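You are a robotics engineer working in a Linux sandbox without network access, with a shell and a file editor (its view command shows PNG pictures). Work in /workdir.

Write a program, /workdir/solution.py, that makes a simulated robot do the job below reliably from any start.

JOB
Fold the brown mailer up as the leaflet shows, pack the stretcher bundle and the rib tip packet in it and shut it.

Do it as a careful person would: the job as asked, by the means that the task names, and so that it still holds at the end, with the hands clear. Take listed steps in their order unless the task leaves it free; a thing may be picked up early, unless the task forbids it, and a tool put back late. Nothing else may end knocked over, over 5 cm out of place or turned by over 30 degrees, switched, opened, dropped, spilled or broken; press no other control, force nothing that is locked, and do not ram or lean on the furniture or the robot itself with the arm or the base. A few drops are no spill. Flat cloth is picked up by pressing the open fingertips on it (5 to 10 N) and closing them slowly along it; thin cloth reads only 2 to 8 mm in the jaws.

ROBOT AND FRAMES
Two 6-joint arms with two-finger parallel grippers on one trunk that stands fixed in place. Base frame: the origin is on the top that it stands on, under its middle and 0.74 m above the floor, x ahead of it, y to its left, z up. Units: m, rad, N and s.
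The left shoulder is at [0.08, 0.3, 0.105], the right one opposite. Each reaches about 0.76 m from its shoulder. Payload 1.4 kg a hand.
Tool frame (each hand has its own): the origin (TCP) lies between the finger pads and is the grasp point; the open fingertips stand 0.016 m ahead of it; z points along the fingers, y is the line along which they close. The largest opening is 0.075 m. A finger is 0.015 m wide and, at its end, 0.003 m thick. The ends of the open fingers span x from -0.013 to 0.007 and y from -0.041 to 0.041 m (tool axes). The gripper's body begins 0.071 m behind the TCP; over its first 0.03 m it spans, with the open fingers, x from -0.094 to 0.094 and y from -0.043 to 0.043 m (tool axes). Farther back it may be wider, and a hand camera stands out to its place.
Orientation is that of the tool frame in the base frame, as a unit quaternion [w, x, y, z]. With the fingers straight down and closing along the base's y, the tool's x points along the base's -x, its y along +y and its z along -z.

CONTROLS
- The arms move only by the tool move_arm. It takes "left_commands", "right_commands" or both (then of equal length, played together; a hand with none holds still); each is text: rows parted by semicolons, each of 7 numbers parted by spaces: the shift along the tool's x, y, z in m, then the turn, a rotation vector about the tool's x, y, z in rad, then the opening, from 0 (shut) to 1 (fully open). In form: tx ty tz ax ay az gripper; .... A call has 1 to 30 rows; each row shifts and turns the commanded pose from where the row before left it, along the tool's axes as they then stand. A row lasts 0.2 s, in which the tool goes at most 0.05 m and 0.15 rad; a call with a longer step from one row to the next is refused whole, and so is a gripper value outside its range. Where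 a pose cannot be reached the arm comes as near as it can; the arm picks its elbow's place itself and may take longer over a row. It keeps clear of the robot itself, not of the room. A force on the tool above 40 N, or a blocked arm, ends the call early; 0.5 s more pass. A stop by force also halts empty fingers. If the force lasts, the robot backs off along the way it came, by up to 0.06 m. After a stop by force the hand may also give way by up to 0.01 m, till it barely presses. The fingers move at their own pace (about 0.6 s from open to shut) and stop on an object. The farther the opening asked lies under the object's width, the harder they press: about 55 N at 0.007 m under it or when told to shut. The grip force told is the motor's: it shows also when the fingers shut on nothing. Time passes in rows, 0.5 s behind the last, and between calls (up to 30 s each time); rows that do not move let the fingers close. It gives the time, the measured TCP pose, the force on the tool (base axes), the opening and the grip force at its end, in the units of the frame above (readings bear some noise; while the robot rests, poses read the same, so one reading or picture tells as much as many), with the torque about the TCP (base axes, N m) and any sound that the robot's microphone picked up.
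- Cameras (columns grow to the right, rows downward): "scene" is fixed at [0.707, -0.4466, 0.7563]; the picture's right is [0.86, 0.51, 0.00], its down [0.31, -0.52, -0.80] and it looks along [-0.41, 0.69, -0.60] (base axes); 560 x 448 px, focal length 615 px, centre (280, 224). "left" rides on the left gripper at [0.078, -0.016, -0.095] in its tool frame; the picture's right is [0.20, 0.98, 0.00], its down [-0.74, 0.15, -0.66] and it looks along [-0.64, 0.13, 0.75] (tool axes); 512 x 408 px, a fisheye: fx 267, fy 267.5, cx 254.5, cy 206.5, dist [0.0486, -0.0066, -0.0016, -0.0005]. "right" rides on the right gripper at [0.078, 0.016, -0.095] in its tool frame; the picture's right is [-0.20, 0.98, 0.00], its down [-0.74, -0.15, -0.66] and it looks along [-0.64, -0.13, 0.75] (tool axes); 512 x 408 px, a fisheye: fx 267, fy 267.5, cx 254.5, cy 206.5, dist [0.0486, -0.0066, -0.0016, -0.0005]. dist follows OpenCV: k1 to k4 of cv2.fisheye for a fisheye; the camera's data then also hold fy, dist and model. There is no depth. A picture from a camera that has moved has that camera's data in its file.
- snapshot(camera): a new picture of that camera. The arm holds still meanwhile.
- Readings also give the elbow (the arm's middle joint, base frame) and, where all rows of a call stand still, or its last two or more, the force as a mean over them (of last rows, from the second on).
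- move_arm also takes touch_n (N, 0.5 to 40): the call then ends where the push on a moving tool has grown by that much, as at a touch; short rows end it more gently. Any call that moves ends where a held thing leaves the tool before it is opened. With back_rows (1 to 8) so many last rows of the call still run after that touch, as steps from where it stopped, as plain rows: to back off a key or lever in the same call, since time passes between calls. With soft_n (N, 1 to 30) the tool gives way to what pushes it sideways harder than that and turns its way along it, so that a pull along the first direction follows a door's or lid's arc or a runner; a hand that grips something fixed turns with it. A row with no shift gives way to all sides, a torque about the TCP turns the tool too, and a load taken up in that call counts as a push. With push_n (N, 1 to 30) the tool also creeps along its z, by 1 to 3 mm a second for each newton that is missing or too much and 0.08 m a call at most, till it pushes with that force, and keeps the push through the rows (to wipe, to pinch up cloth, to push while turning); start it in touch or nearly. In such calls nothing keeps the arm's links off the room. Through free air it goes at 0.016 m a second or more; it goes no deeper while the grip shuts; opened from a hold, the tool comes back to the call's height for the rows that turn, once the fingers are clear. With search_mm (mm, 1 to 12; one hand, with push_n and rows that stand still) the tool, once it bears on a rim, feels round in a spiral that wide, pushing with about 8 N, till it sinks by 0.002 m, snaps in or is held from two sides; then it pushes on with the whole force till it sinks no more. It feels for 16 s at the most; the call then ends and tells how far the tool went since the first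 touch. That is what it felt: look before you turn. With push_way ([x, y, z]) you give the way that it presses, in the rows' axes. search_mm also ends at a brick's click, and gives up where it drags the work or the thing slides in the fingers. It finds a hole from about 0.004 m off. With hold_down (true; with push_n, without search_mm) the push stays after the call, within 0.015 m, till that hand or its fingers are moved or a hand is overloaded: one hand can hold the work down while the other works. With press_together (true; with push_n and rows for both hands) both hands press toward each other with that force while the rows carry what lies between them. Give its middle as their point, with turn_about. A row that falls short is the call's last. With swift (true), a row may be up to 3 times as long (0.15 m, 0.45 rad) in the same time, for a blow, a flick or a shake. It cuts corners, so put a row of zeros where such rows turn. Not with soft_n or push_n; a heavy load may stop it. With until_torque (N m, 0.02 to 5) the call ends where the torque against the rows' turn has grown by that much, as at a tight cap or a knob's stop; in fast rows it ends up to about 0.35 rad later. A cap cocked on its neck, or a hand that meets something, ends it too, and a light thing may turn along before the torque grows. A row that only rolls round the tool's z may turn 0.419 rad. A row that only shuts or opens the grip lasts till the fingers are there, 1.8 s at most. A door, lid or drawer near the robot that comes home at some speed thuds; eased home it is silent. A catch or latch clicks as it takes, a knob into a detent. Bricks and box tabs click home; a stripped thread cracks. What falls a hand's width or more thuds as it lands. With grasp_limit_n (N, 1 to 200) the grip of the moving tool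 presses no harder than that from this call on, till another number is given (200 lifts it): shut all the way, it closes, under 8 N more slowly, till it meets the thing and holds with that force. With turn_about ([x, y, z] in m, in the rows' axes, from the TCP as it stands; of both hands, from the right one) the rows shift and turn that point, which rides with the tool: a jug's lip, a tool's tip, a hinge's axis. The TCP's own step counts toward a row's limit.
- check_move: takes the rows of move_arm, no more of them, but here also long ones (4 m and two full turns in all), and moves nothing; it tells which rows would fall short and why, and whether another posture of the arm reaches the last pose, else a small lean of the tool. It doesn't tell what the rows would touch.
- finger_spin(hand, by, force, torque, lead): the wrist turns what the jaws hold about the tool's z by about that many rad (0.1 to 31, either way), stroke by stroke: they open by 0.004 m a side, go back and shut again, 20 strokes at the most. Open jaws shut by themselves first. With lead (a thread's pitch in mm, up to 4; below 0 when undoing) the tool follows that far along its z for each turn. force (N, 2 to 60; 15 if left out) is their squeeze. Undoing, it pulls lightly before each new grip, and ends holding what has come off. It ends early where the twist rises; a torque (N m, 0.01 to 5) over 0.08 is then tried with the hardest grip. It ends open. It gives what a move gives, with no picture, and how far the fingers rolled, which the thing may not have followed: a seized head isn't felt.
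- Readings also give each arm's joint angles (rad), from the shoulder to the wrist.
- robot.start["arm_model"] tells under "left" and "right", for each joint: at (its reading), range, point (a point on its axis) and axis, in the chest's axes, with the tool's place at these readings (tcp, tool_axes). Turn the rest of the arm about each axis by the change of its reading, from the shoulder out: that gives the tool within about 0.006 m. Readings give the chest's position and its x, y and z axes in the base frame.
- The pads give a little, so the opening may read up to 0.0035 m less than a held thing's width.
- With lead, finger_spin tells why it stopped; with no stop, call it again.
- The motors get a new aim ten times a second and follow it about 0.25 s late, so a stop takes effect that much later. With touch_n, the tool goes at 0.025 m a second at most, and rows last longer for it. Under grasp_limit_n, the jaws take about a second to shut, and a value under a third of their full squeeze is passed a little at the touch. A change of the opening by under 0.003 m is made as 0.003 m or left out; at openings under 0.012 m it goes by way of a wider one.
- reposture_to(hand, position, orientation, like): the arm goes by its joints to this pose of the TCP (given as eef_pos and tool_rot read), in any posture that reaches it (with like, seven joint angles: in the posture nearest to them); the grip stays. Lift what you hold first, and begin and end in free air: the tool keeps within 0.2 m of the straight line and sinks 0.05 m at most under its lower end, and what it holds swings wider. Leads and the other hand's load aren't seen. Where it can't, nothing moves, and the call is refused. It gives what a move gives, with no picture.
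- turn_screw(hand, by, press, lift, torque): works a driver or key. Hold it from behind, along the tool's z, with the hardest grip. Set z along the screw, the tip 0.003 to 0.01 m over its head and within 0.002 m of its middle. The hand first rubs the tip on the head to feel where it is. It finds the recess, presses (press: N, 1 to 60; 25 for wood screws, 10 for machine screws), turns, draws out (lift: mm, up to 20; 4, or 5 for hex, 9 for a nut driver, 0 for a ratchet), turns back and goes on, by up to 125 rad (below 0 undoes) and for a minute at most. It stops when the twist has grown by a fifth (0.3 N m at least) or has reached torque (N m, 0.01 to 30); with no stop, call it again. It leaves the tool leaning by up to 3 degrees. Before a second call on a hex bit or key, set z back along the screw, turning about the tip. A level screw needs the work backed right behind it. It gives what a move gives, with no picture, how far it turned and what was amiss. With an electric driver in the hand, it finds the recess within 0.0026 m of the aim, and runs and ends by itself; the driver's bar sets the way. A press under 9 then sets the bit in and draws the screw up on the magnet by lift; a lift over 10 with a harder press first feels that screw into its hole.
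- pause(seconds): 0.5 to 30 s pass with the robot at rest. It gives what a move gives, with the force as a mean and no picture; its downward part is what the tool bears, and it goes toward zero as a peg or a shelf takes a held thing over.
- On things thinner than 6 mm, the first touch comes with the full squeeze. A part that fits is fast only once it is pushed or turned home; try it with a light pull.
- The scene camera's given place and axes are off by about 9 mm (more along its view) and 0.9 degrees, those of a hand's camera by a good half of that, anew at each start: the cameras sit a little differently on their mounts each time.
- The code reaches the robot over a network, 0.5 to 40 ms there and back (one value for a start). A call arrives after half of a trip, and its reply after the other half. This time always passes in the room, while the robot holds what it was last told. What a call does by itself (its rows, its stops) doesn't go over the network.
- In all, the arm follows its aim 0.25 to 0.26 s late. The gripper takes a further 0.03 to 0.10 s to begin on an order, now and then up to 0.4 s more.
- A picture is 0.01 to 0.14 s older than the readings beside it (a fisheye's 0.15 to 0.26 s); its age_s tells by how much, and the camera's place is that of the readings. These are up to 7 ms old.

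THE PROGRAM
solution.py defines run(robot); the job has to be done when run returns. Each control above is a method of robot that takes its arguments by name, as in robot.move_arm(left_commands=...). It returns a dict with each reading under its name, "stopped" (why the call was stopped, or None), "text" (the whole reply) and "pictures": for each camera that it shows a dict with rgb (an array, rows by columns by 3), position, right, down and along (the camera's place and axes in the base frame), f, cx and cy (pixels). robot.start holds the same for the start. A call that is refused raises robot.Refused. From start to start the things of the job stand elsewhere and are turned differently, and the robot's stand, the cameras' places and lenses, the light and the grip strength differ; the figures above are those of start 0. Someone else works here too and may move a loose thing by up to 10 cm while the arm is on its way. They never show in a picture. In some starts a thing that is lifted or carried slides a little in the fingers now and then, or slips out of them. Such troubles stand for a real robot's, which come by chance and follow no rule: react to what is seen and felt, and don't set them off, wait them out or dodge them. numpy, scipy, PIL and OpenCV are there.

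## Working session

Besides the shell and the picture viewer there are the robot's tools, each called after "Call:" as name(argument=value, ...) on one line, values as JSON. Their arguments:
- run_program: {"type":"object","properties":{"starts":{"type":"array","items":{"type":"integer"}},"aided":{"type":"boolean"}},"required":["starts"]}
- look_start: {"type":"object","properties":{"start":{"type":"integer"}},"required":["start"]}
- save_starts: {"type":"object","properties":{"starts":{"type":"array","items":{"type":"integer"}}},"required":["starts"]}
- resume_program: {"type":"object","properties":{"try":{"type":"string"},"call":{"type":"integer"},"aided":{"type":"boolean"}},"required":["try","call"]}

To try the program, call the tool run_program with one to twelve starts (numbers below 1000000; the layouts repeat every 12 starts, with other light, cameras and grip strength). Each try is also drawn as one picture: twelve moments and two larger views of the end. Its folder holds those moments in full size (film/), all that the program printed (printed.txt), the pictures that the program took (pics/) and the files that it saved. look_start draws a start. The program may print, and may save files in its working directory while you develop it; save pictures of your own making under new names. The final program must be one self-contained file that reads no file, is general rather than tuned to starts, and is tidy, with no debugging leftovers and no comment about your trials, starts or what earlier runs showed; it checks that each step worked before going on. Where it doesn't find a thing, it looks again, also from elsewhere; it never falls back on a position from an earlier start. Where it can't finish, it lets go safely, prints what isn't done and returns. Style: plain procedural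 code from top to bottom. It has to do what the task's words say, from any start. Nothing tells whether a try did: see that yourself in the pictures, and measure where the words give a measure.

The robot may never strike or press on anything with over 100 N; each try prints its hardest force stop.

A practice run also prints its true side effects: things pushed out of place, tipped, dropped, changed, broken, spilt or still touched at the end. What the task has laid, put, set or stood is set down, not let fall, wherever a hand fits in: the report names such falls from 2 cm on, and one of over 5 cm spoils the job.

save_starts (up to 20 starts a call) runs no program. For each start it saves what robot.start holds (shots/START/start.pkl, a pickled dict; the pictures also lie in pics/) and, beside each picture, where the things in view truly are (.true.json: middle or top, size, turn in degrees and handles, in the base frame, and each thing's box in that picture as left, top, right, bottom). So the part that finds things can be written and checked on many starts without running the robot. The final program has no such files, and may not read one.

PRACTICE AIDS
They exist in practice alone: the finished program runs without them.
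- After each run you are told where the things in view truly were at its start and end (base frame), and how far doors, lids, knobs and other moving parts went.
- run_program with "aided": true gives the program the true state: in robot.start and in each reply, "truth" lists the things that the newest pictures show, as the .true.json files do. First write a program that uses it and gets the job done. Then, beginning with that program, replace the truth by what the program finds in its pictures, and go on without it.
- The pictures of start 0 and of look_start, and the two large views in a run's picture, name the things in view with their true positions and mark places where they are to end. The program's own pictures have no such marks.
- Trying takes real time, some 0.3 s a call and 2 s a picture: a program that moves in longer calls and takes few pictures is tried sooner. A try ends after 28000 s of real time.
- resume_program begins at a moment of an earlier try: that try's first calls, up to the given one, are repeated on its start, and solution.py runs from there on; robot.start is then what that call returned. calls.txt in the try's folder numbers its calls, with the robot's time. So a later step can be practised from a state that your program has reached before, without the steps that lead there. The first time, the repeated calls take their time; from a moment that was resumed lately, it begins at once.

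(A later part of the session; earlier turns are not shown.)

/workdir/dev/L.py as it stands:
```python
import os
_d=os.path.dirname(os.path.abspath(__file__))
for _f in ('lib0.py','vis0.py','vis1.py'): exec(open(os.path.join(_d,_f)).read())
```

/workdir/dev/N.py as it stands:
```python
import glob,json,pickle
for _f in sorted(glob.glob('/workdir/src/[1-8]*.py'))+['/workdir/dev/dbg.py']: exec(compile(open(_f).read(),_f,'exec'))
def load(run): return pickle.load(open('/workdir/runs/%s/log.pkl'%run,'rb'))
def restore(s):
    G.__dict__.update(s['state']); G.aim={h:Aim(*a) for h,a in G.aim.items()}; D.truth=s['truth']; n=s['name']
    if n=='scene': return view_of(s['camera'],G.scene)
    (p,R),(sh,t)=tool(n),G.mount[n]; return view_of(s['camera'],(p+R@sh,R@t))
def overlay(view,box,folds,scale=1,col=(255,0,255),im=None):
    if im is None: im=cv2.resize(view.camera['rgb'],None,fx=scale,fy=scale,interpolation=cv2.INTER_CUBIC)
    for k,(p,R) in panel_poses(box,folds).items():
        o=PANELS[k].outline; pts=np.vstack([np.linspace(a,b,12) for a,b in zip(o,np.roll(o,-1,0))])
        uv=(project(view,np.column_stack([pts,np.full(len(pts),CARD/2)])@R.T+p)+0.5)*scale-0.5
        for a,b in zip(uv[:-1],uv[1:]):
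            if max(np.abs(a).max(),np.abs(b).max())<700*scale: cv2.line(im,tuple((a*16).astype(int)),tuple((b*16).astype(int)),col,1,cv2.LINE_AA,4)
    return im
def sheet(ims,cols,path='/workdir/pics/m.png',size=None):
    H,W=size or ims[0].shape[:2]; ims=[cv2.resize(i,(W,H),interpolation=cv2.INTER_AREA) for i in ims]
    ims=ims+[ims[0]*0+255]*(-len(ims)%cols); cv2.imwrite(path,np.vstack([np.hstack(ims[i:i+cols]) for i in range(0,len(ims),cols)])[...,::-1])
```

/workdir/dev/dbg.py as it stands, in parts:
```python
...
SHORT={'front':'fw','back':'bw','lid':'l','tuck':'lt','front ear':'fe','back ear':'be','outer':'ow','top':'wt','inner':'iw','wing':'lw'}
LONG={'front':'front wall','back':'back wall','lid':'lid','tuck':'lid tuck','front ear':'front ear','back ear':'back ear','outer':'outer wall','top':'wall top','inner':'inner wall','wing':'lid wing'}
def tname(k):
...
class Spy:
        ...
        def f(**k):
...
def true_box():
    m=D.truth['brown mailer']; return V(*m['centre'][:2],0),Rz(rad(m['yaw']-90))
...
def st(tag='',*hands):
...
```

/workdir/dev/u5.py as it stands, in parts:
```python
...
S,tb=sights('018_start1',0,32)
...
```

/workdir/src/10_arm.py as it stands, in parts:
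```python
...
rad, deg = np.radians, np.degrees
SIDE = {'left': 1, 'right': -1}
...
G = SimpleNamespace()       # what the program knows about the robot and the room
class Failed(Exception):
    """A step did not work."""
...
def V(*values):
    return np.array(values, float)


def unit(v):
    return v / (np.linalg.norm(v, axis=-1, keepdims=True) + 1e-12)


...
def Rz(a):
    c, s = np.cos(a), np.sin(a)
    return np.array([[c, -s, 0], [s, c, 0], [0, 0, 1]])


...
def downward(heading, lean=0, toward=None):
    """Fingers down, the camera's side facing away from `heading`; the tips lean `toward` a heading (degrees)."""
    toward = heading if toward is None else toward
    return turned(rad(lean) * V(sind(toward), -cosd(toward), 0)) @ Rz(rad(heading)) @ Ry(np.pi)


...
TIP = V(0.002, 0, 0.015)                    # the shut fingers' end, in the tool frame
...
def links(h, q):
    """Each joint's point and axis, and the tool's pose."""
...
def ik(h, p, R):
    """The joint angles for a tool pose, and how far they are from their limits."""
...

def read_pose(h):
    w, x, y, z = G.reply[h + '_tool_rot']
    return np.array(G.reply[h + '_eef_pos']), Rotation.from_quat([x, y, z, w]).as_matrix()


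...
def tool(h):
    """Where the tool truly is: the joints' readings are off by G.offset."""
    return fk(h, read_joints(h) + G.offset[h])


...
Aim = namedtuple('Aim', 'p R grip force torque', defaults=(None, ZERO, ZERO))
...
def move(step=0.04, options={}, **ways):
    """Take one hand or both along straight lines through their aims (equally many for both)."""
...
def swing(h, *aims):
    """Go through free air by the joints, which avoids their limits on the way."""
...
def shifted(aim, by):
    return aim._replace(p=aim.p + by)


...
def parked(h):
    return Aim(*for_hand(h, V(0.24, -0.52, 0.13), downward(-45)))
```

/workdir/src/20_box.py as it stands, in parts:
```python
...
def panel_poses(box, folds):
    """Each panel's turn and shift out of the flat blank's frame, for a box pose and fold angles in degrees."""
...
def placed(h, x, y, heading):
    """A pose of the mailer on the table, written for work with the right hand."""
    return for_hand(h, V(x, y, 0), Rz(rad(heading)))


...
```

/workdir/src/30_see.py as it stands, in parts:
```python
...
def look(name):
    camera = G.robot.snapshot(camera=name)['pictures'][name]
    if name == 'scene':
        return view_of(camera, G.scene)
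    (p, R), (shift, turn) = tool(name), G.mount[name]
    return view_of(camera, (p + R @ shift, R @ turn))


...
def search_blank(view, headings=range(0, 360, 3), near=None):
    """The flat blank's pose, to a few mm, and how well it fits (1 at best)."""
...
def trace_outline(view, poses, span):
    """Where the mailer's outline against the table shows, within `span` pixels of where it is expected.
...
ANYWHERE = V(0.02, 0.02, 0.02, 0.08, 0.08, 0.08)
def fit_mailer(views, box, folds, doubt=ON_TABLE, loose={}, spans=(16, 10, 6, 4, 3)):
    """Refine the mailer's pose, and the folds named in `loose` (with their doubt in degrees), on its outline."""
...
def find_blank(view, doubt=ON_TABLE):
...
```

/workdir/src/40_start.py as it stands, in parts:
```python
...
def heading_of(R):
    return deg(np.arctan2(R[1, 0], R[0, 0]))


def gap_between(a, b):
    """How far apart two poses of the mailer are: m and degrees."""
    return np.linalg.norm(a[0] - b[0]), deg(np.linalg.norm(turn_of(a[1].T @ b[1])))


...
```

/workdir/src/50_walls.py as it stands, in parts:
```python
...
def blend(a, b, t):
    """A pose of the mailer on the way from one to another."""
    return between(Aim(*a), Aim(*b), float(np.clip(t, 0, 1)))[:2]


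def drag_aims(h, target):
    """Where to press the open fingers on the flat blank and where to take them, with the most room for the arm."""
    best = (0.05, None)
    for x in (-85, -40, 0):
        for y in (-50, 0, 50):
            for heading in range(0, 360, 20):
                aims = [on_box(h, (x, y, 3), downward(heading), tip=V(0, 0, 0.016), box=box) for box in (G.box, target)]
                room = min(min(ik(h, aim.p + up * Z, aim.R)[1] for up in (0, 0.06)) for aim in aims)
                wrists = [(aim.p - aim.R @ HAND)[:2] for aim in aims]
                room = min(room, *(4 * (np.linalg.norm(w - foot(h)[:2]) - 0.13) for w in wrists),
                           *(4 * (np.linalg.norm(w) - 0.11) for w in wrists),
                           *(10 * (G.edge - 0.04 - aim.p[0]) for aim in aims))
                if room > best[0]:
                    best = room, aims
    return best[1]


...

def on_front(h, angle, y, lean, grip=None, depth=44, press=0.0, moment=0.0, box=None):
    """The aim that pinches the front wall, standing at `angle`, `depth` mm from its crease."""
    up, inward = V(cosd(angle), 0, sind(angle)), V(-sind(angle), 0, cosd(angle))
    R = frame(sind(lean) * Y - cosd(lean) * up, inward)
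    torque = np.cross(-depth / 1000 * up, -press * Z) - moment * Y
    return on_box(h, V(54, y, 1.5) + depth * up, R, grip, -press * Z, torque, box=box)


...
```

View /workdir/start0/pics/000_scene.png

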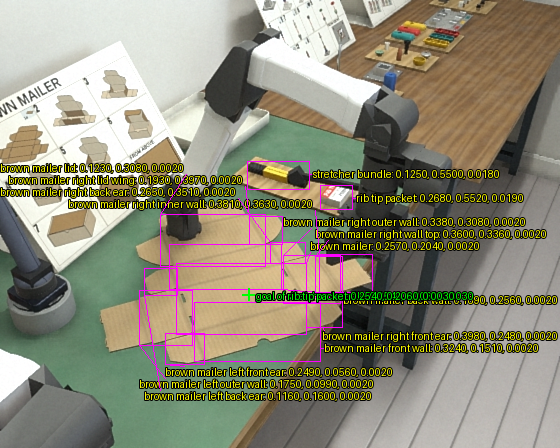

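```bash
cd /workdir; ls pics runs runs/018_start1 shots shots/0 shots/0/pics; cat dev/geo.py dev/body.py dev/s3.py
```

```text
pics:
leaf.png
m.png
sc0.png
sc1.png
sc2.png
tops.png

runs:
002_start1
003_start5
004_start5
005_start5
006_start8
007_start8
008_start8
009_start5
010_start5
011_start5
012_start5
013_start5
014_start5
015_start5
016_start20
016_start6
017_start1
018_start1

runs/018_start1:
calls.txt
film
film.png
log.pkl
pics
printed.txt
s32.pkl
solution.py

shots:
0
1
10
11
2
3
4
5
6
7
8
9

shots/0:
pics
start.pkl

shots/0/pics:
000_left.json
000_left.png
000_left.true.json
000_right.json
000_right.png
000_right.true.json
000_scene.json
000_scene.png
000_scene.true.json
from L import *
import os
exec(open(os.path.join(os.path.dirname(os.path.abspath(__file__)),'body.py')).read())
exec(open(os.path.join(os.path.dirname(os.path.abspath(__file__)),'aid.py')).read())
import mujoco
from scipy.spatial import ConvexHull
Q0=V(0,0.4,1.3,1.4,np.pi/2,0)
def panel_pts(k):
    poly=PANELS[k][3]; return np.vstack([np.column_stack([poly,np.full(len(poly),z)]) for z in (0,T_CARD)])
class World:
    def __init__(s):
        s.parts=[(h[0].upper()+'.'+n,P) for h in SIDE for n,P in arm_parts(h,Q0,0)]+[(k,panel_pts(k)) for k in PANELS]
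        s.parts+=[('trunk',cyl_pts(2,(0,0,0),0.048,0,0.075)),('pole',cyl_pts(2,(0,0,0),0.022,0.07,0.8))]
        x='<mujoco><asset>'+''.join('<mesh name="m%d" vertex="%s"/>'%(i,' '.join(map(str,(P-P.mean(0)).ravel()))) for i,(n,P) in enumerate(s.parts))+'</asset><worldbody>'
        x+=''.join('<body mocap="true"><geom type="mesh" mesh="m%d"/></body>'%i for i in range(len(s.parts)))+'</worldbody></mujoco>'
        s.m=mujoco.MjModel.from_xml_string(x); s.d=mujoco.MjData(s.m); s.names=[n for n,_ in s.parts]
        s.na=len(arm_parts('left',Q0,0)); s.cur=[P for _,P in s.parts]; s.rad=np.array([np.linalg.norm(P-P.mean(0),axis=1).max() for P in s.cur])
        s.pinv=[np.linalg.pinv(P-P.mean(0)) for P in s.cur]; s.edge=0.33
    def set(s,q,g,box,ang):
        F=panel_frames(ang); c,Rb=box
        s.cur=[P for h in SIDE for _,P in arm_parts(h,q[h],g[h])]+[(panel_pts(k)@F[k][0].T+F[k][1])@Rb.T+c for k in PANELS]+[P for _,P in s.parts[-2:]]
        s.cen=np.array([P.mean(0) for P in s.cur]); Rs=np.array([(pi@(P-m)).T for pi,P,m in zip(s.pinv,s.cur,s.cen)])
        s.d.mocap_pos[:]=s.cen; s.d.mocap_quat[:]=Rot.from_matrix(Rs).as_quat()[:,[3,0,1,2]]; mujoco.mj_kinematics(s.m,s.d)
    def pairs(s,A,B,lim):
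        out=[]; A=np.array(A);B=np.array(B)
        near=np.linalg.norm(s.cen[A][:,None]-s.cen[B][None],axis=2)-s.rad[A][:,None]-s.rad[B][None]<lim
        for i,j in zip(*np.nonzero(near)):
            d=mujoco.mj_geomDistance(s.m,s.d,int(A[i]),int(B[j]),lim,None)
            if d<lim: out.append((round(d*1000),s.names[A[i]],s.names[B[j]]))
        return sorted(out)
    def arm(s,h): o=0 if h=='left' else s.na; return list(range(o,o+s.na))
    def armarm(s,lim=0.06): return s.pairs(s.arm('left'),s.arm('right'),lim)
    def armself(s,h,lim=0.04): a=s.arm(h); return s.pairs(a[6:],a[:3]+[len(s.names)-2,len(s.names)-1],lim)+s.pairs(a[9:],a[3:5],lim)
    def armbox(s,h,lim=0.01): return s.pairs(s.arm(h)[1:],range(2*s.na,2*s.na+len(PANELS)),lim)
    def armtable(s,h):
        return sorted((round(P[P[:,0]<s.edge,2].min()*1000),s.names[i]) for i in s.arm(h)[1:] for P in [s.cur[i]] if (P[:,0]<s.edge).any())
    def draw(s,az,el,c=(0.25,0,0.08),size=420,span=0.6,label=''):
        f=V(np.cos(rad(az))*np.cos(rad(el)),np.sin(rad(az))*np.cos(rad(el)),-np.sin(rad(el))); r=unit(np.cross(f,V(0,0,1))); d=np.cross(f,r); M=np.column_stack([r,d,f])
        im=np.full((size,size,3),255,np.uint8); Z=np.full((size,size),1e9); k=size/span
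        tb=box_pts((-0.2,s.edge),(-0.45,0.75),(-0.02,-0.0005))
        for n,P in list(zip(s.names,s.cur))+[('table',tb)]:
            col=V(*((90,110,200) if n[:2]=='L.' else (200,100,100) if n[:2]=='R.' else (120,170,120) if n=='table' else (130,130,130) if n in('trunk','pole') else (215,170,100)))
            X=(P-c)@M*k+[size/2,size/2,0]; H=ConvexHull(X)
            for t,e in zip(H.simplices,H.equations):
                if e[2]>=-1e-3: continue
                T=X[t]; x0,y0=np.clip(np.floor(T[:,:2].min(0)).astype(int),0,size); x1,y1=np.clip(np.ceil(T[:,:2].max(0)).astype(int)+1,0,size)
                if x1<=x0 or y1<=y0: continue
                m=np.zeros((y1-y0,x1-x0),np.uint8); cv2.fillConvexPoly(m,((T[:,:2]-[x0,y0])*16).astype(np.int32),1,8,4)
                yy,xx=np.mgrid[y0:y1,x0:x1]; z=np.clip(-(e[0]*xx+e[1]*yy+e[3])/e[2],T[:,2].min(),T[:,2].max()); w=(m>0)&(z<Z[y0:y1,x0:x1])
                Z[y0:y1,x0:x1][w]=z[w]; im[y0:y1,x0:x1][w]=np.clip(col*(0.65+0.45*np.dot(e[:3],unit((-0.4,-0.5,-0.75)))),0,255)
        im[np.abs(cv2.Laplacian(np.minimum(Z,1e4),-1))>4]//=2
        cv2.putText(im,label,(4,14),0,0.45,(0,0,0),1); return im
def sheet(ims,cols,path='/workdir/pics/m.png'):
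    ims=ims+[ims[0]*0+255]*(-len(ims)%cols); cv2.imwrite(path,np.vstack([np.hstack(ims[i:i+cols]) for i in range(0,len(ims),cols)])[...,::-1])
def qof(r,h): q=r[h+'_joint angles']; return np.array(q[:2]+q[3:])
if __name__=='__main__':
    w=World(); L=pickle.load(open('../runs/011_start5/log.pkl','rb'))['log']; ims=[]
    for i,e in enumerate(L):
        r=e['r']; short=any('reach' in k for k in r)
        if short or i in(9,12):
            w.set({h:qof(r,h) for h in SIDE},e['grip'],(V(0.246,0.088,0),Rz(rad(-4))),{'fw':43,'lfe':15}); print(i,short,w.armarm()[:2])
            if not short:
                w.set({h:ik(h,*e['cmd'][h])[0] for h in SIDE},e['grip'],(V(0.246,0.088,0),Rz(rad(-4))),{'fw':43,'lfe':15}); print(' cmd',w.armarm()[:2])
    ims=[w.draw(180,30),w.draw(180,89),w.draw(90,10)]; sheet(ims,3)
    L=pickle.load(open('../runs/004_start5/log.pkl','rb'))['log']
    for i,e in enumerate(L[:12]):
        r=e['r']; w.set({h:qof(r,h) for h in SIDE},e['grip'],(V(0.246,0.088,0),Rz(0)),{}); print(i,any('body' in str(v) for v in r.values()),w.armself('left')[:2])
def box_pts(x,y,z): return np.array([(a,b,c) for a in x for b in y for c in z],float)
def cyl_pts(ax,c,r,l0,l1,n=10):
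    a=np.arange(n)*2*np.pi/n; e=np.eye(3); u,v=e[(ax+1)%3],e[(ax+2)%3]
    return np.vstack([np.array(c)+l*e[ax]+r*(np.cos(a)[:,None]*u+np.sin(a)[:,None]*v) for l in (l0,l1)])
def finger_parts(sg,w):
    def slab(prof):
        th=lambda z:np.interp(z,[-0.071,-0.058,-0.014,0.016],[0.023,0.023,0.0066,0.002])
        return np.array([(x,sg*(w/2+t),z) for x,z in prof for t in (0,th(z))])
    return [slab([(0.007,0.0155),(-0.004,0.0155),(-0.013,0.007),(-0.029,-0.014),(0.007,-0.014)]),
            slab([(0.007,-0.014),(-0.029,-0.014),(-0.06,-0.04),(-0.06,-0.071),(0.007,-0.071),(0.007,-0.058)]),
            slab([(-0.06,-0.04),(-0.094,-0.052),(-0.094,-0.071),(-0.06,-0.071)])]
def arm_parts(h,q,g):
    s=SIDE[h]; F=fk(h,q,True); out=[('base',cyl_pts(2,(0.06,0.3*s,0),0.036,0,0.07))]
    def add(n,i,P): out.append((n,P@F[i][1].T+F[i][0]))
    add('sh',0,cyl_pts(1,(0,0,0),0.036,-0.035,0.035))
    add('upper',0,box_pts((-0.028,0.028),(-0.028,0.028),(0.02,0.25)))
    add('elbow',1,cyl_pts(1,(0,0,0),0.036,-0.035,0.035))
    add('elbow',1,np.vstack([box_pts((-0.03,0.03),(-0.03,0.03),(0,)),box_pts((-0.085,-0.035),(-0.03,0.03),(0.03,0.07))]))
    add('fore',1,box_pts((-0.085,-0.035),(-0.025,0.025),(0.05,0.22)))
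    add('j4',2,cyl_pts(1,(0,0,0),0.031,-0.034,0.034))
    add('l4',2,np.vstack([box_pts((-0.028,0.028),(-0.034,0.034),(0,)),box_pts((-0.05,0.0),(-0.03,0.03),(0.04,))]))
    add('j5',2,cyl_pts(0,(0,0,L4),0.031,-0.098,-0.035))
    add('j6',4,cyl_pts(2,(-OX,0,0),0.031,-0.2,-0.095))
    add('plate',4,box_pts((-0.094,0.009),(-0.043,0.043),(-0.1,-0.071)))
    add('cam',4,box_pts((0.072,0.097),(-0.016*s-0.011,-0.016*s+0.011),(-0.117,-0.093)))
    add('stick',4,np.vstack([box_pts((0.075,),(-0.016*s-0.005,-0.016*s+0.005),(-0.11,-0.1)),box_pts((-0.015,),(-0.005,0.005),(-0.118,-0.108))]))
    for sg in (1,-1):
        for i,P in enumerate(finger_parts(sg,g*0.075)): add('f%d%s'%(i,'+' if sg>0 else '-'),4,P)
    return out
from geo import *
from multiprocessing import Pool
def BW(a,u,Y,lean):
    U=V(-np.cos(rad(a)),0,np.sin(rad(a))); z=-U*np.cos(rad(lean))+V(0,1,0)*np.sin(rad(lean)); x=-U*np.sin(rad(lean))-V(0,1,0)*np.cos(rad(lean))
    return V(-54,Y,1.5)+u*U,np.column_stack([x,np.cross(z,x),z])
HPs={}
for h in SIDE:
    P_=np.vstack([P for n,P in arm_parts(h,Q0,0)[9:]]); p0,R0=fk(h,Q0); HPs[h]=(P_-p0)@R0
def okpose(h,p,R,edge,zmin=0.008):
    q,m=ik(h,p,R); s=SIDE[h]; HP=HPs[h]
    if m<0.08: return -1
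    X=HP@R.T+p
    if ((X[:,0]<edge+0.012)&(X[:,2]<zmin)&(HP[:,2]<0.0)).any(): return -2
    F=fk(h,q,True); W5=F[3][0]; j5=W5+F[2][1]@V(-0.098,0,0)
    pts=np.vstack([X,W5,j5,np.linspace(F[1][0],F[2][0],5)])
    if np.hypot(pts[:,0],pts[:,1]).min()<0.085: return -3
    if np.hypot(pts[:,0]-0.06,pts[:,1]+0.3*s).min()<0.12: return -3
    if np.hypot(X[:,0]-0.06,X[:,1]-0.3*s).min()<0.1 or np.hypot(j5[0]-0.06,j5[1]-0.3*s)<0.1: return -3
    if min(W5[2],j5[2],F[2][0][2])<0.045 and min(W5[0],j5[0])<edge+0.04: return -4
    return m
def put(x,y,th,t,R,tau=0,lift=0):
    Rz_=Rz(rad(th)); Rb=Rz_@Ry(rad(tau)); f=V(0.054,0,0); c=V(x,y,lift)+Rz_@f-Rb@f
    return c+Rb@t/1000,Rb@R
def table(f,x,ths=range(-60,61,10),ys=np.arange(0.0,0.26,0.04)):
    for y in ys: print('  y %.2f '%y+' '.join('%5s'%f(x,y,th) for th in ths))
if __name__=='__main__':
  print('         '+' '.join('%5d'%t for t in range(-60,61,10)))
  for lean in (55,65):
    for x in (0.24,0.28):
        print('lean',lean,'x',x,': range of a for right hand')
        def f(x,y,th):
            a=[a for a in range(10,151,10) if okpose('right',*put(x,y,th,*BW(a,48,-126,lean)),0.3)>0]
            return '%d-%d'%(a[0]//10,a[-1]//10) if a else '.'
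        table(f,x)
  print('holder left: range of wall angle at lift 0.04')
  for lean in (-20,-40):
    def f(x,y,th):
        a=[a for a in range(20,131,10) if okpose('left',*put(x,y,th,*FW(a,42,20,lean,s=-1),lift=0.04),0.3)>0]
        return '%d-%d'%(a[0]//10,a[-1]//10) if a else '.'
    print(lean); table(f,0.26)
```

View /workdir/pics/leaf.png

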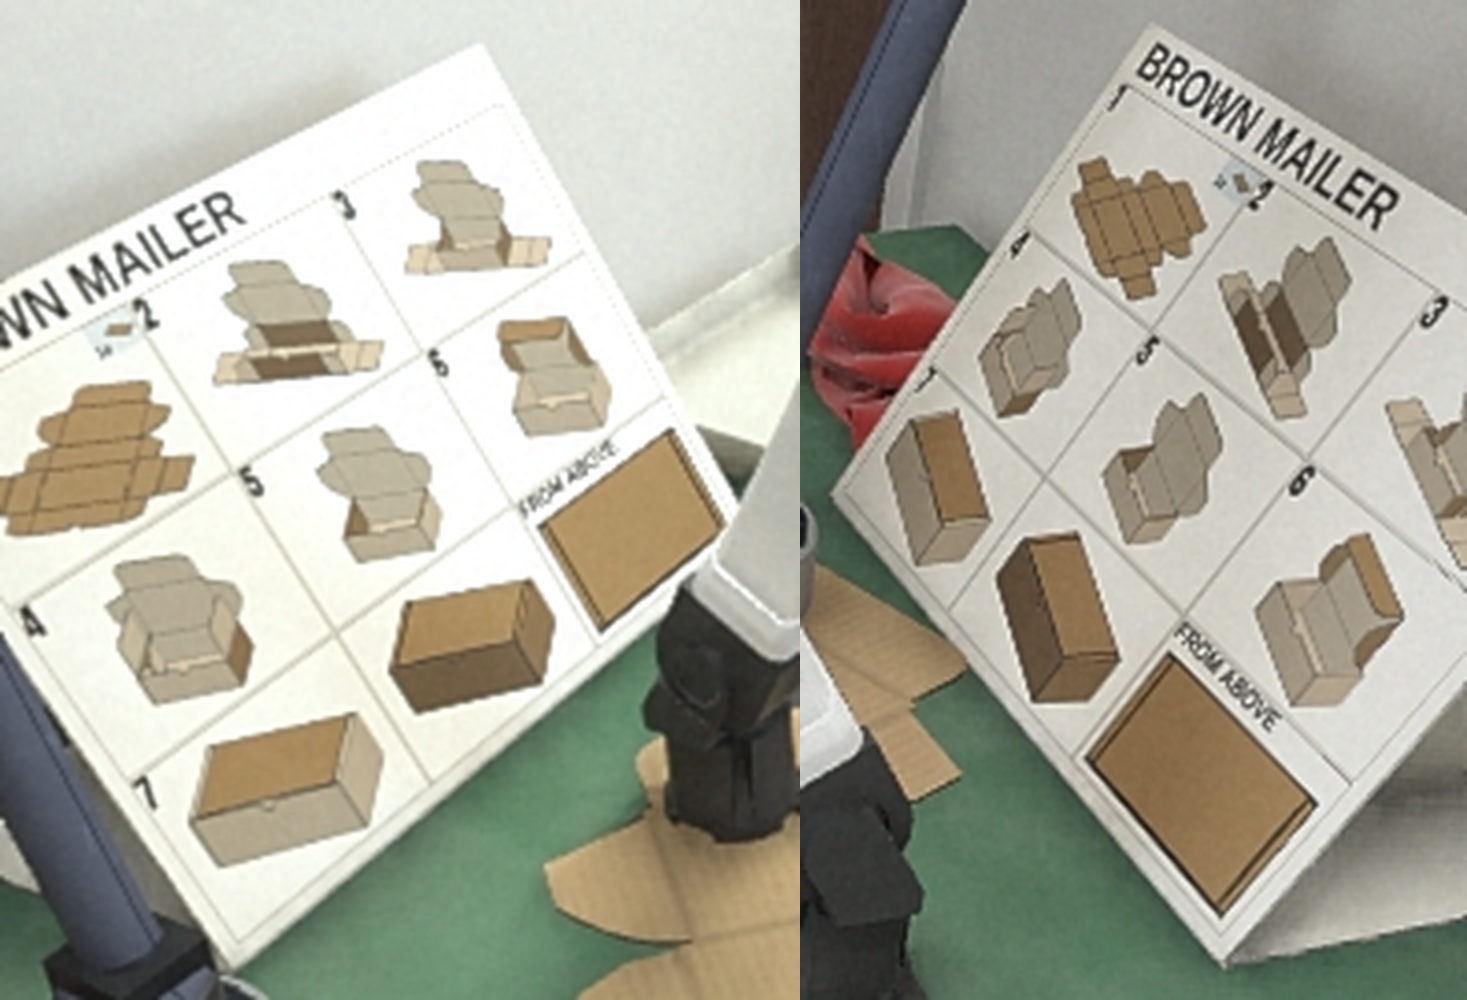

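```bash
cd /workdir; cat runs/018_start1/printed.txt; cat shots/0/pics/000_scene.true.json | python3 -c "
import json,sys
d=json.load(sys.stdin)
for t in (d if isinstance(d,list) else d.get('things',d)): print(t)"; cat dev/u5.py
```

```text
32 == calibrate done box 209,-174,2 th 2 tilt 0 |
   est err mm [-10.7  -1.9   0. ] deg [ 0.   0.  -0.7]
edge 0.3 left {'left': array([ 0.9,  1.3, -0.5,  0.8,  1.2, -2.7]), 'right': array([ 0.4, -1.3,  2.2,  0. ,  0.4, -2.3])}
32 == info done box 209,-174,2 th 2 tilt 0 |
drag 0.071 41.7
36 dragged box 233,-170,2 th 2 tilt 0 | | r tip [-44  29   6] err [-31 -22   2] 8deg w74.5
drag 0.049 41.6
43 dragged box 238,-168,2 th 2 tilt 0 | | r tip [-52  25   5] err [-25 -21   0] 7deg w74.5
drag 0.045 41.3
50 dragged box 240,-167,2 th 3 tilt 0 | | r tip [-53  25   4] err [-23 -20   0] 6deg w74.5
drag 0.043 40.8
57 dragged box 242,-167,2 th 3 tilt 0 | | r tip [-54  24   4] err [-21 -21   0] 7deg w74.5
drag 0.041 40.3
64 dragged box 244,-166,2 th 4 tilt 0 | | r tip [-54  26   3] err [-17 -18  -1] 5deg w74.8
Traceback (most recent call last):
  File "solution.py", line 808, in practice
    D.tag=getattr(step,'__name__',''); step()
                                       ~~~~^^
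  File "solution.py", line 725, in drag_to_edge
    raise Failed('the blank could not be brought to the edge of the table')
<run_path>.Failed: the blank could not be brought to the edge of the table

67 FAILED box 244,-166,2 th 4 tilt 0 | | l tip [ 42 685 113] err [1 1 1] 0deg w75.1 | r tip [ -32 -351  114] err [-2  0 -1] 1deg w75.1
{'name': 'brown mailer', 'centre': [0.257, 0.204, 0.002], 'size': [0.201, 0.108, 0.003], 'yaw': 52.0, 'tilt': 0, 'foot_top_z': [0.0, 0.003], 'box': [176, 263, 306, 334]}
{'name': 'stretcher bundle', 'centre': [0.125, 0.55, 0.018], 'size': [0.144, 0.022, 0.018], 'yaw': -177.0, 'tilt': 0, 'foot_top_z': [0.009, 0.027], 'box': [247, 161, 309, 189]}
{'name': 'brown mailer inside', 'top': [0.254, 0.206, 0.003], 'size': [0.157, 0.081], 'yaw': 52.0}
{'name': 'rib tip packet', 'centre': [0.268, 0.552, 0.019], 'size': [0.07, 0.045, 0.019], 'yaw': 94.0, 'tilt': 0, 'foot_top_z': [0.009, 0.028], 'box': [320, 185, 352, 209]}
{'name': 'brown mailer right front ear', 'centre': [0.398, 0.248, 0.002], 'handles': [[0.406, 0.264, 0.002]], 'moves': 'turns', 'axis': [0.79, -0.62, 0.0], 'pivot': [0.385, 0.227, 0.002], 'now': -0.0, 'shut_open': [90.0, 0.0], 'box': [306, 297, 342, 327]}
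{'name': 'brown mailer right wall top', 'centre': [0.36, 0.336, 0.002], 'moves': 'turns', 'axis': [0.79, -0.62, 0.0], 'pivot': [0.358, 0.333, 0.002], 'now': 0.0, 'shut_open': [90.0, 0.0], 'box': [315, 256, 342, 293]}
{'name': 'brown mailer right outer wall', 'centre': [0.338, 0.308, 0.002], 'moves': 'turns', 'axis': [0.79, -0.62, 0.0], 'pivot': [0.319, 0.283, 0.002], 'now': -0.0, 'shut_open': [90.0, 0.0], 'box': [283, 255, 340, 303]}
{'name': 'brown mailer right inner wall', 'centre': [0.381, 0.363, 0.002], 'handles': [[0.395, 0.381, 0.002]], 'moves': 'turns', 'axis': [0.79, -0.62, 0.0], 'pivot': [0.362, 0.338, 0.002], 'now': 0.0, 'shut_open': [90.0, 0.0], 'box': [319, 254, 372, 292]}
{'name': 'brown mailer right back ear', 'centre': [0.265, 0.351, 0.002], 'handles': [[0.279, 0.363, 0.002]], 'moves': 'turns', 'axis': [0.79, -0.62, 0.0], 'pivot': [0.249, 0.334, 0.002], 'now': 0.0, 'shut_open': [90.0, 0.0], 'box': [270, 242, 305, 263]}
{'name': 'brown mailer front wall', 'centre': [0.324, 0.151, 0.002], 'moves': 'turns', 'axis': [-0.62, -0.79, 0.0], 'pivot': [0.3, 0.171, 0.002], 'now': 0.0, 'shut_open': [90.0, 0.0], 'box': [194, 302, 320, 361]}
{'name': 'brown mailer back wall', 'centre': [0.189, 0.256, 0.002], 'moves': 'turns', 'axis': [0.62, 0.79, 0.0], 'pivot': [0.214, 0.237, 0.002], 'now': -0.0, 'shut_open': [90.0, 0.0], 'box': [169, 244, 281, 289]}
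{'name': 'brown mailer right lid wing', 'centre': [0.193, 0.397, 0.002], 'handles': [[0.198, 0.421, 0.002]], 'moves': 'turns', 'axis': [0.79, -0.62, 0.0], 'pivot': [0.18, 0.378, 0.002], 'now': 0.0, 'shut_open': [90.0, 0.0], 'box': [249, 216, 282, 244]}
{'name': 'brown mailer lid', 'centre': [0.123, 0.308, 0.002], 'moves': 'turns', 'axis': [0.62, 0.79, 0.0], 'pivot': [0.165, 0.276, 0.002], 'now': -0.0, 'shut_open': [90.0, 0.0], 'box': [160, 214, 265, 266]}
{'name': 'brown mailer left front ear', 'centre': [0.249, 0.056, 0.002], 'handles': [[0.234, 0.044, 0.002]], 'moves': 'turns', 'axis': [-0.79, 0.62, 0.0], 'pivot': [0.265, 0.074, 0.002], 'now': -0.0, 'shut_open': [90.0, 0.0], 'box': [165, 333, 204, 364]}
{'name': 'brown mailer left outer wall', 'centre': [0.175, 0.099, 0.002], 'moves': 'turns', 'axis': [-0.79, 0.62, 0.0], 'pivot': [0.195, 0.124, 0.002], 'now': -0.0, 'shut_open': [90.0, 0.0], 'box': [139, 290, 192, 345]}
{'name': 'brown mailer left back ear', 'centre': [0.116, 0.16, 0.002], 'handles': [[0.108, 0.143, 0.002]], 'moves': 'turns', 'axis': [-0.79, 0.62, 0.0], 'pivot': [0.129, 0.18, 0.002], 'now': 0.0, 'shut_open': [90.0, 0.0], 'box': [144, 268, 177, 295]}
from N import *
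import sys
def sights(run,lo,hi):
    out=[]
    for s in load(run)['shots']:
        if s['name']=='scene' or not lo<=s['n']<=hi: continue
        v=restore(s); tb=true_box(); h=s['name']
        g,q=search_blank(v,heading_of(tb[1])+np.arange(-9,10,3),tb[0])
        f=fit_mailer([v],g,{},ANYWHERE,spans=(30, 24, 16, 10, 6, 4, 3, 3)); (p,R),(c,B)=tool(h),f.box
        out.append((h,read_joints(h),B.T@(p-c),B.T@R,f.doubt))
    return out,tb
S,tb=sights('018_start1',0,32)
for fixed,sp,sr,mnt in ((1,0.0015,0.007,0),(0,0.0015,0.007,0),(0,0.0015,0.007,1),(1,0.0015,0.007,1),(0,0.003,0.007,0),(0,0.001,0.015,0)):
    def errors(x,raw=False):
        c,B=tb[0]+V(x[0],x[1],0),Rz(x[2])@tb[1]; off={'left':x[3:9],'right':x[9:15]}; M={'left':x[15:21],'right':x[21:27]}
        found=[x[:3]/(0.0002 if fixed else 0.02),x[3:15]/0.035,x[15:]/np.tile([0.001]*3+[0.004]*3,2)/(1 if mnt else 0.01)]; R_=[]
        for h,q,point,axes,d in S:
            p,R=fk(h,q+off[h]); p=p+R@M[h][:3]; R=R@turned(M[h][3:]); e=(c+B@point-p),turn_of(B@axes@R.T); R_.append(np.r_[e[0]*1000,deg(e[1])])
            found+=[softened(e[0]/sp,3),softened(e[1]/sr,3)]
        return np.array(R_) if raw else np.concatenate(found)
    r=least_squares(errors,np.zeros(27),x_scale=0.01); x=r.x; sd=np.sqrt(np.diag(np.linalg.inv(r.jac.T@r.jac)))
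    print(fixed,sp,sr,mnt,'cost %.1f'%r.cost,'box',(x[:2]*1000).round(1),deg(x[2]).round(2),'sd',(sd[:2]*1000).round(1),deg(x[3:15]).round(1))
    if sp==0.0015 and not mnt: print(errors(x,True).round(1))
```

```bash
cd /workdir; python3 - <<'E'
import re
s=open('src/10_arm.py').read()
s=s.replace('''def read_pose(h):''','''def balls(h, q):
    """The arm as a set of balls: middle and radius."""
    points, axes, p, R = links(h, q)
    elbow, wrist = points[2], points[3]
    found = [[*(elbow + (wrist - elbow) * t), 0.05] for t in (0, 0.25, 0.5, 0.75)]
    found += [[*wrist, 0.042], [*(points[4] + 0.068 * SIDE[h] * axes[4]), 0.043]]
    for x, z, radius in ((-44, -170, 40), (-44, -125, 36), (-70, -85, 46), (-20, -85, 46), (84, -105, 22),
                         (35, -110, 15), (-25, -45, 32), (-3, -5, 18)):
        found.append([*(p + R @ V(x, 0, z) / 1000), radius / 1000])
    return np.array(found)


def room(h, aim):
    """How much room an arm has at an aim, in m: to its joints' limits, the trunk and both arms' feet."""
    q, spare = ik(h, aim.p, aim.R)
    body = balls(h, q)[4:]
    posts = np.array([(0, 0, 0.045), (0.06, 0.3, 0.05), (0.06, -0.3, 0.05)])
    gaps = np.linalg.norm(body[:, None, :2] - posts[:, :2], axis=-1) - body[:, 3:] - posts[:, 2]
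    return min(spare / 4, gaps.min())


def apart(left, right):
    """The gap between the two arms at their aims."""
    a, b = (balls(h, ik(h, aim.p, aim.R)[0]) for h, aim in zip(SIDE, (left, right)))
    return (np.linalg.norm(a[:, None, :3] - b[:, :3], axis=-1) - a[:, 3:] - b[:, 3]).min()


def read_pose(h):''')
open('src/10_arm.py','w').write(s)
s=open('src/50_walls.py').read()
a=s.index('def drag_aims'); b=s.index('def on_front')
s=s[:a]+'''PRESS_POINTS = np.array([(x, s * y, 3) for s in (-1, 1) for x, y in
                         ((0, 200), (0, 133), (85, 75), (-85, 75), (82, 120), (-82, 120), (-170, 65), (-178, 113))]) / 1000


def pressing(point, R, box):
    return Aim(box[0] + box[1] @ point - R @ TIP, R, 0.0)


def drag_holds(target):
    """For each hand a place to press on the blank and a turn of the tool that leave room all the way to a target."""
    boxes = [blend(G.box, target, t) for t in (0, 0.5, 1)]
    turns = [downward(heading, lean, toward) for heading in range(0, 360, 45)
             for lean, toward in ((0, 0), (20, 0), (20, 70), (20, -70), (15, 140), (15, -140))]
    holds = {h: [] for h in SIDE}
    for point in PRESS_POINTS:
        if max((c + B @ point)[0] for c, B in boxes) < G.edge - 0.025:
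            for h in SIDE:
                found = []
                for R in turns:
                    aims = [pressing(point, R, box) for box in boxes]
                    spare = room(h, shifted(aims[0], 0.04 * Z))
                    if spare > 0.03:
                        found.append((min(spare, *(room(h, aim) for aim in aims + [shifted(aims[2], 0.04 * Z)])), point, R, aims))
                holds[h] += [f for f in sorted(found, key=lambda f: -f[0])[:6] if f[0] > 0.03]
    best = (0, None)
    for left in holds['left']:
        for right in holds['right']:
            span = np.linalg.norm(left[1] - right[1])
            worth = min(left[0], right[0], 0.07) + min(span, 0.3) / 5
            if span > 0.18 and worth > best[0] and all(apart(a, b) > 0.05 for a, b in zip(left[3], right[3])):
                best = worth, {'left': left[1:3], 'right': right[1:3]}
    return best[1]


def drag(holds, target, push=7.0):
    """Press on the flat blank with both hands and slide it to a target."""
    for h in SIDE:
        swing(h, shifted(pressing(*holds[h], G.box), 0.04 * Z))
    move(0.01, **{h: [pressing(*holds[h], G.box)._replace(force=-push * Z)] for h in SIDE})
    st('pressed', *SIDE)
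    rub = {h: 0.6 * push * unit(pressing(*holds[h], target).p - G.aim[h].p) for h in SIDE}
    for t in (0.3, 0.6, 0.85, 1, 1):
        aims = {h: pressing(*holds[h], blend(G.box, target, t)) for h in SIDE}
        move(0.012, **{h: [aims[h]._replace(force=rub[h] - push * Z)] for h in SIDE})
        st('drag', *SIDE)
        for h in SIDE:
            rub[h] = np.clip(rub[h] + 150 * (aims[h].p - tool(h)[0]) * [1, 1, 0], -10, 10)
    move(0.01, **{h: [aims[h]._replace(force=-push * Z / 2), shifted(aims[h], 0.04 * Z)] for h in SIDE})
    for h in SIDE:
        swing(h, parked(h))


def drag_to_edge():
    """Slide the blank until a corner of its front wall stands out over the table's edge."""
    goal = placed(G.first, G.edge - 0.04, 0.14, np.interp(G.edge, (0.3, 0.43), (-43, -52)))
    for attempt in range(7):
        shift, turn = gap_between(G.box, goal)
        print('drag', round(shift, 3), round(turn, 1))
        if shift < 0.012 and turn < 3.5:
            return
        for target in (blend(G.box, goal, share) for share in (1, 0.6, 0.3)):
            holds = drag_holds(target)
            if holds:
                drag(holds, target)
                break
        G.box = find_blank(look('scene'))
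    raise Failed('the blank could not be brought to the edge of the table')


'''+s[b:]
open('src/50_walls.py','w').write(s)
s=open('dev/dbg.py').read().replace("'tuck':'lid tuck'","'tuck':'tuck flap'")
open('dev/dbg.py','w').write(s)
E
cat > dev/u6.py <<'E'
from N import *
import time
LAY=[(.39,.257,.204,52),(.295,.209,-.174,92),(.34,.21,.158,59),(.35,.202,.228,82),(.373,.231,.214,75),(.308,.166,.118,87),(.358,.213,.127,96),(.358,.179,.129,113),(.423,.236,.198,77),(.388,.242,.159,69),(.345,.238,-.134,110),(.338,.242,.194,78)]
if __name__=='__main__':
  for i,(e,x,y,yaw) in enumerate(LAY):
    G.edge=e; G.box=V(x,y,0),Rz(rad(yaw-90)); G.first='right' if y>0 else 'left'
    goal = placed(G.first, G.edge - 0.04, 0.14, np.interp(G.edge, (0.3, 0.43), (-43, -52))); t0=time.time(); out=[]
    for k in range(4):
        for share in (1,0.6,0.3):
            t=blend(G.box,goal,share); H=drag_holds(t)
            if H: break
        if not H: out.append('none'); break
        out.append((share,[(H[h][0][:2]*1000).astype(int).tolist() for h in SIDE])); G.box=t
        if share==1: break
    print(i,out,round(time.time()-t0,1))
E
cd dev; python3 u6.py
```

```text
0 [(1, [[-178, 113], [0, -200]])] 0.4
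1 [(0.3, [[0, 200], [0, -133]]), (1, [[0, 200], [-85, -75]])] 1.1
2 [(1, [[-85, 75], [82, -120]])] 0.3
3 [(0.6, [[-178, -113], [85, -75]]), (1, [[-85, 75], [0, -200]])] 0.9
4 [(1, [[-178, -113], [85, -75]])] 0.3
5 [(1, [[-85, 75], [0, -200]])] 0.3
6 [(1, [[-85, 75], [0, -200]])] 0.3
7 [(1, [[-85, 75], [0, -200]])] 0.3
8 [(1, [[-85, 75], [0, -200]])] 0.3
9 [(1, [[-85, 75], [0, -200]])] 0.3
10 [(1, [[0, 200], [-85, -75]])] 0.3
11 [(1, [[-85, 75], [0, -200]])] 0.3
```

```bash
cd /workdir/dev; cat > u7.py <<'E'
from N import *
import sys
ims=[]
for s in load(sys.argv[1])['shots']:
    if s['name']=='scene' or s['n']>40: continue
    v=restore(s); tb=true_box(); h=s['name']
    g,q=search_blank(v,heading_of(tb[1])+np.arange(-9,10,3),tb[0])
    f=fit_mailer([v],g,{},ANYWHERE,spans=(30, 24, 16, 10, 6, 4, 3, 3))
    im=overlay(v,f.box,{}); idx,_,edge,_=trace_outline(v,panel_poses(f.box,{}),3)
    for e in edge: cv2.circle(im,tuple(np.round(e).astype(int)),1,(255,255,0),-1)
    print(h,round(q,2),f.support,f.traced,(f.doubt*[1000,1000,1000,57,57,57]).round(1)); ims.append(im)
sheet(ims,4,size=(330,414))
E
python3 u7.py 018_start1; python3 u5.py | head -12
```

```text
left 0.58 171 191 [0.3 0.2 0.3 0.1 0.1 0.1]
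left 0.45 81 93 [0.5 0.6 0.4 0.2 0.3 0.2]
left 0.24 66 97 [0.6 0.3 3.2 0.8 0.8 0.2]
left 0.56 112 140 [0.2 0.2 0.4 0.1 0.1 0.1]
right 0.38 88 114 [0.5 0.5 2.1 0.4 0.3 0.1]
right 0.56 119 144 [0.2 0.2 0.3 0.1 0.2 0.1]
right 0.16 76 87 [1.3 0.8 2.1 0.4 0.3 0.3]
right 0.47 129 156 [0.2 0.2 0.4 0.1 0.3 0.1]
1 0.0015 0.007 0 cost 63.1 box [-0.1  0. ] -0.0 sd [0.2 0.2] [-0.2  1.9 -1.6  1.3  1.2 -3.3  0.3  0.8 -0.8  0.6  0.5 -3.1]
[[  0.5  -0.5  -0.1   0.2   0.4  -0. ]
 [  1.2   3.3  -2.5  -0.    0.1   0. ]
 [-10.2  -5.8   2.6   0.7  -2.7  -0.6]
 [  0.3  -0.3   0.5  -0.5  -0.1   0.6]
 [  3.4  -7.4  -4.9   0.4   0.7  -0.3]
 [ -0.3  -1.6   1.1  -0.4  -1.4   0.4]
 [  3.1   7.2   0.3   0.    0.5   0.1]
 [ -0.2   2.2   1.1  -0.   -0.2  -0. ]]
0 0.0015 0.007 0 cost 50.1 box [-10.2  -2. ] -0.92 sd [1.7 1.6] [ 0.9  1.6 -1.1  1.2  1.3 -3.1  0.3 -1.3  2.2  0.   0.4 -2.3]
[[  0.3  -0.5  -0.1   0.2   0.3  -0. ]
 [  1.5   3.2  -2.8  -0.1   0.    0.1]
```

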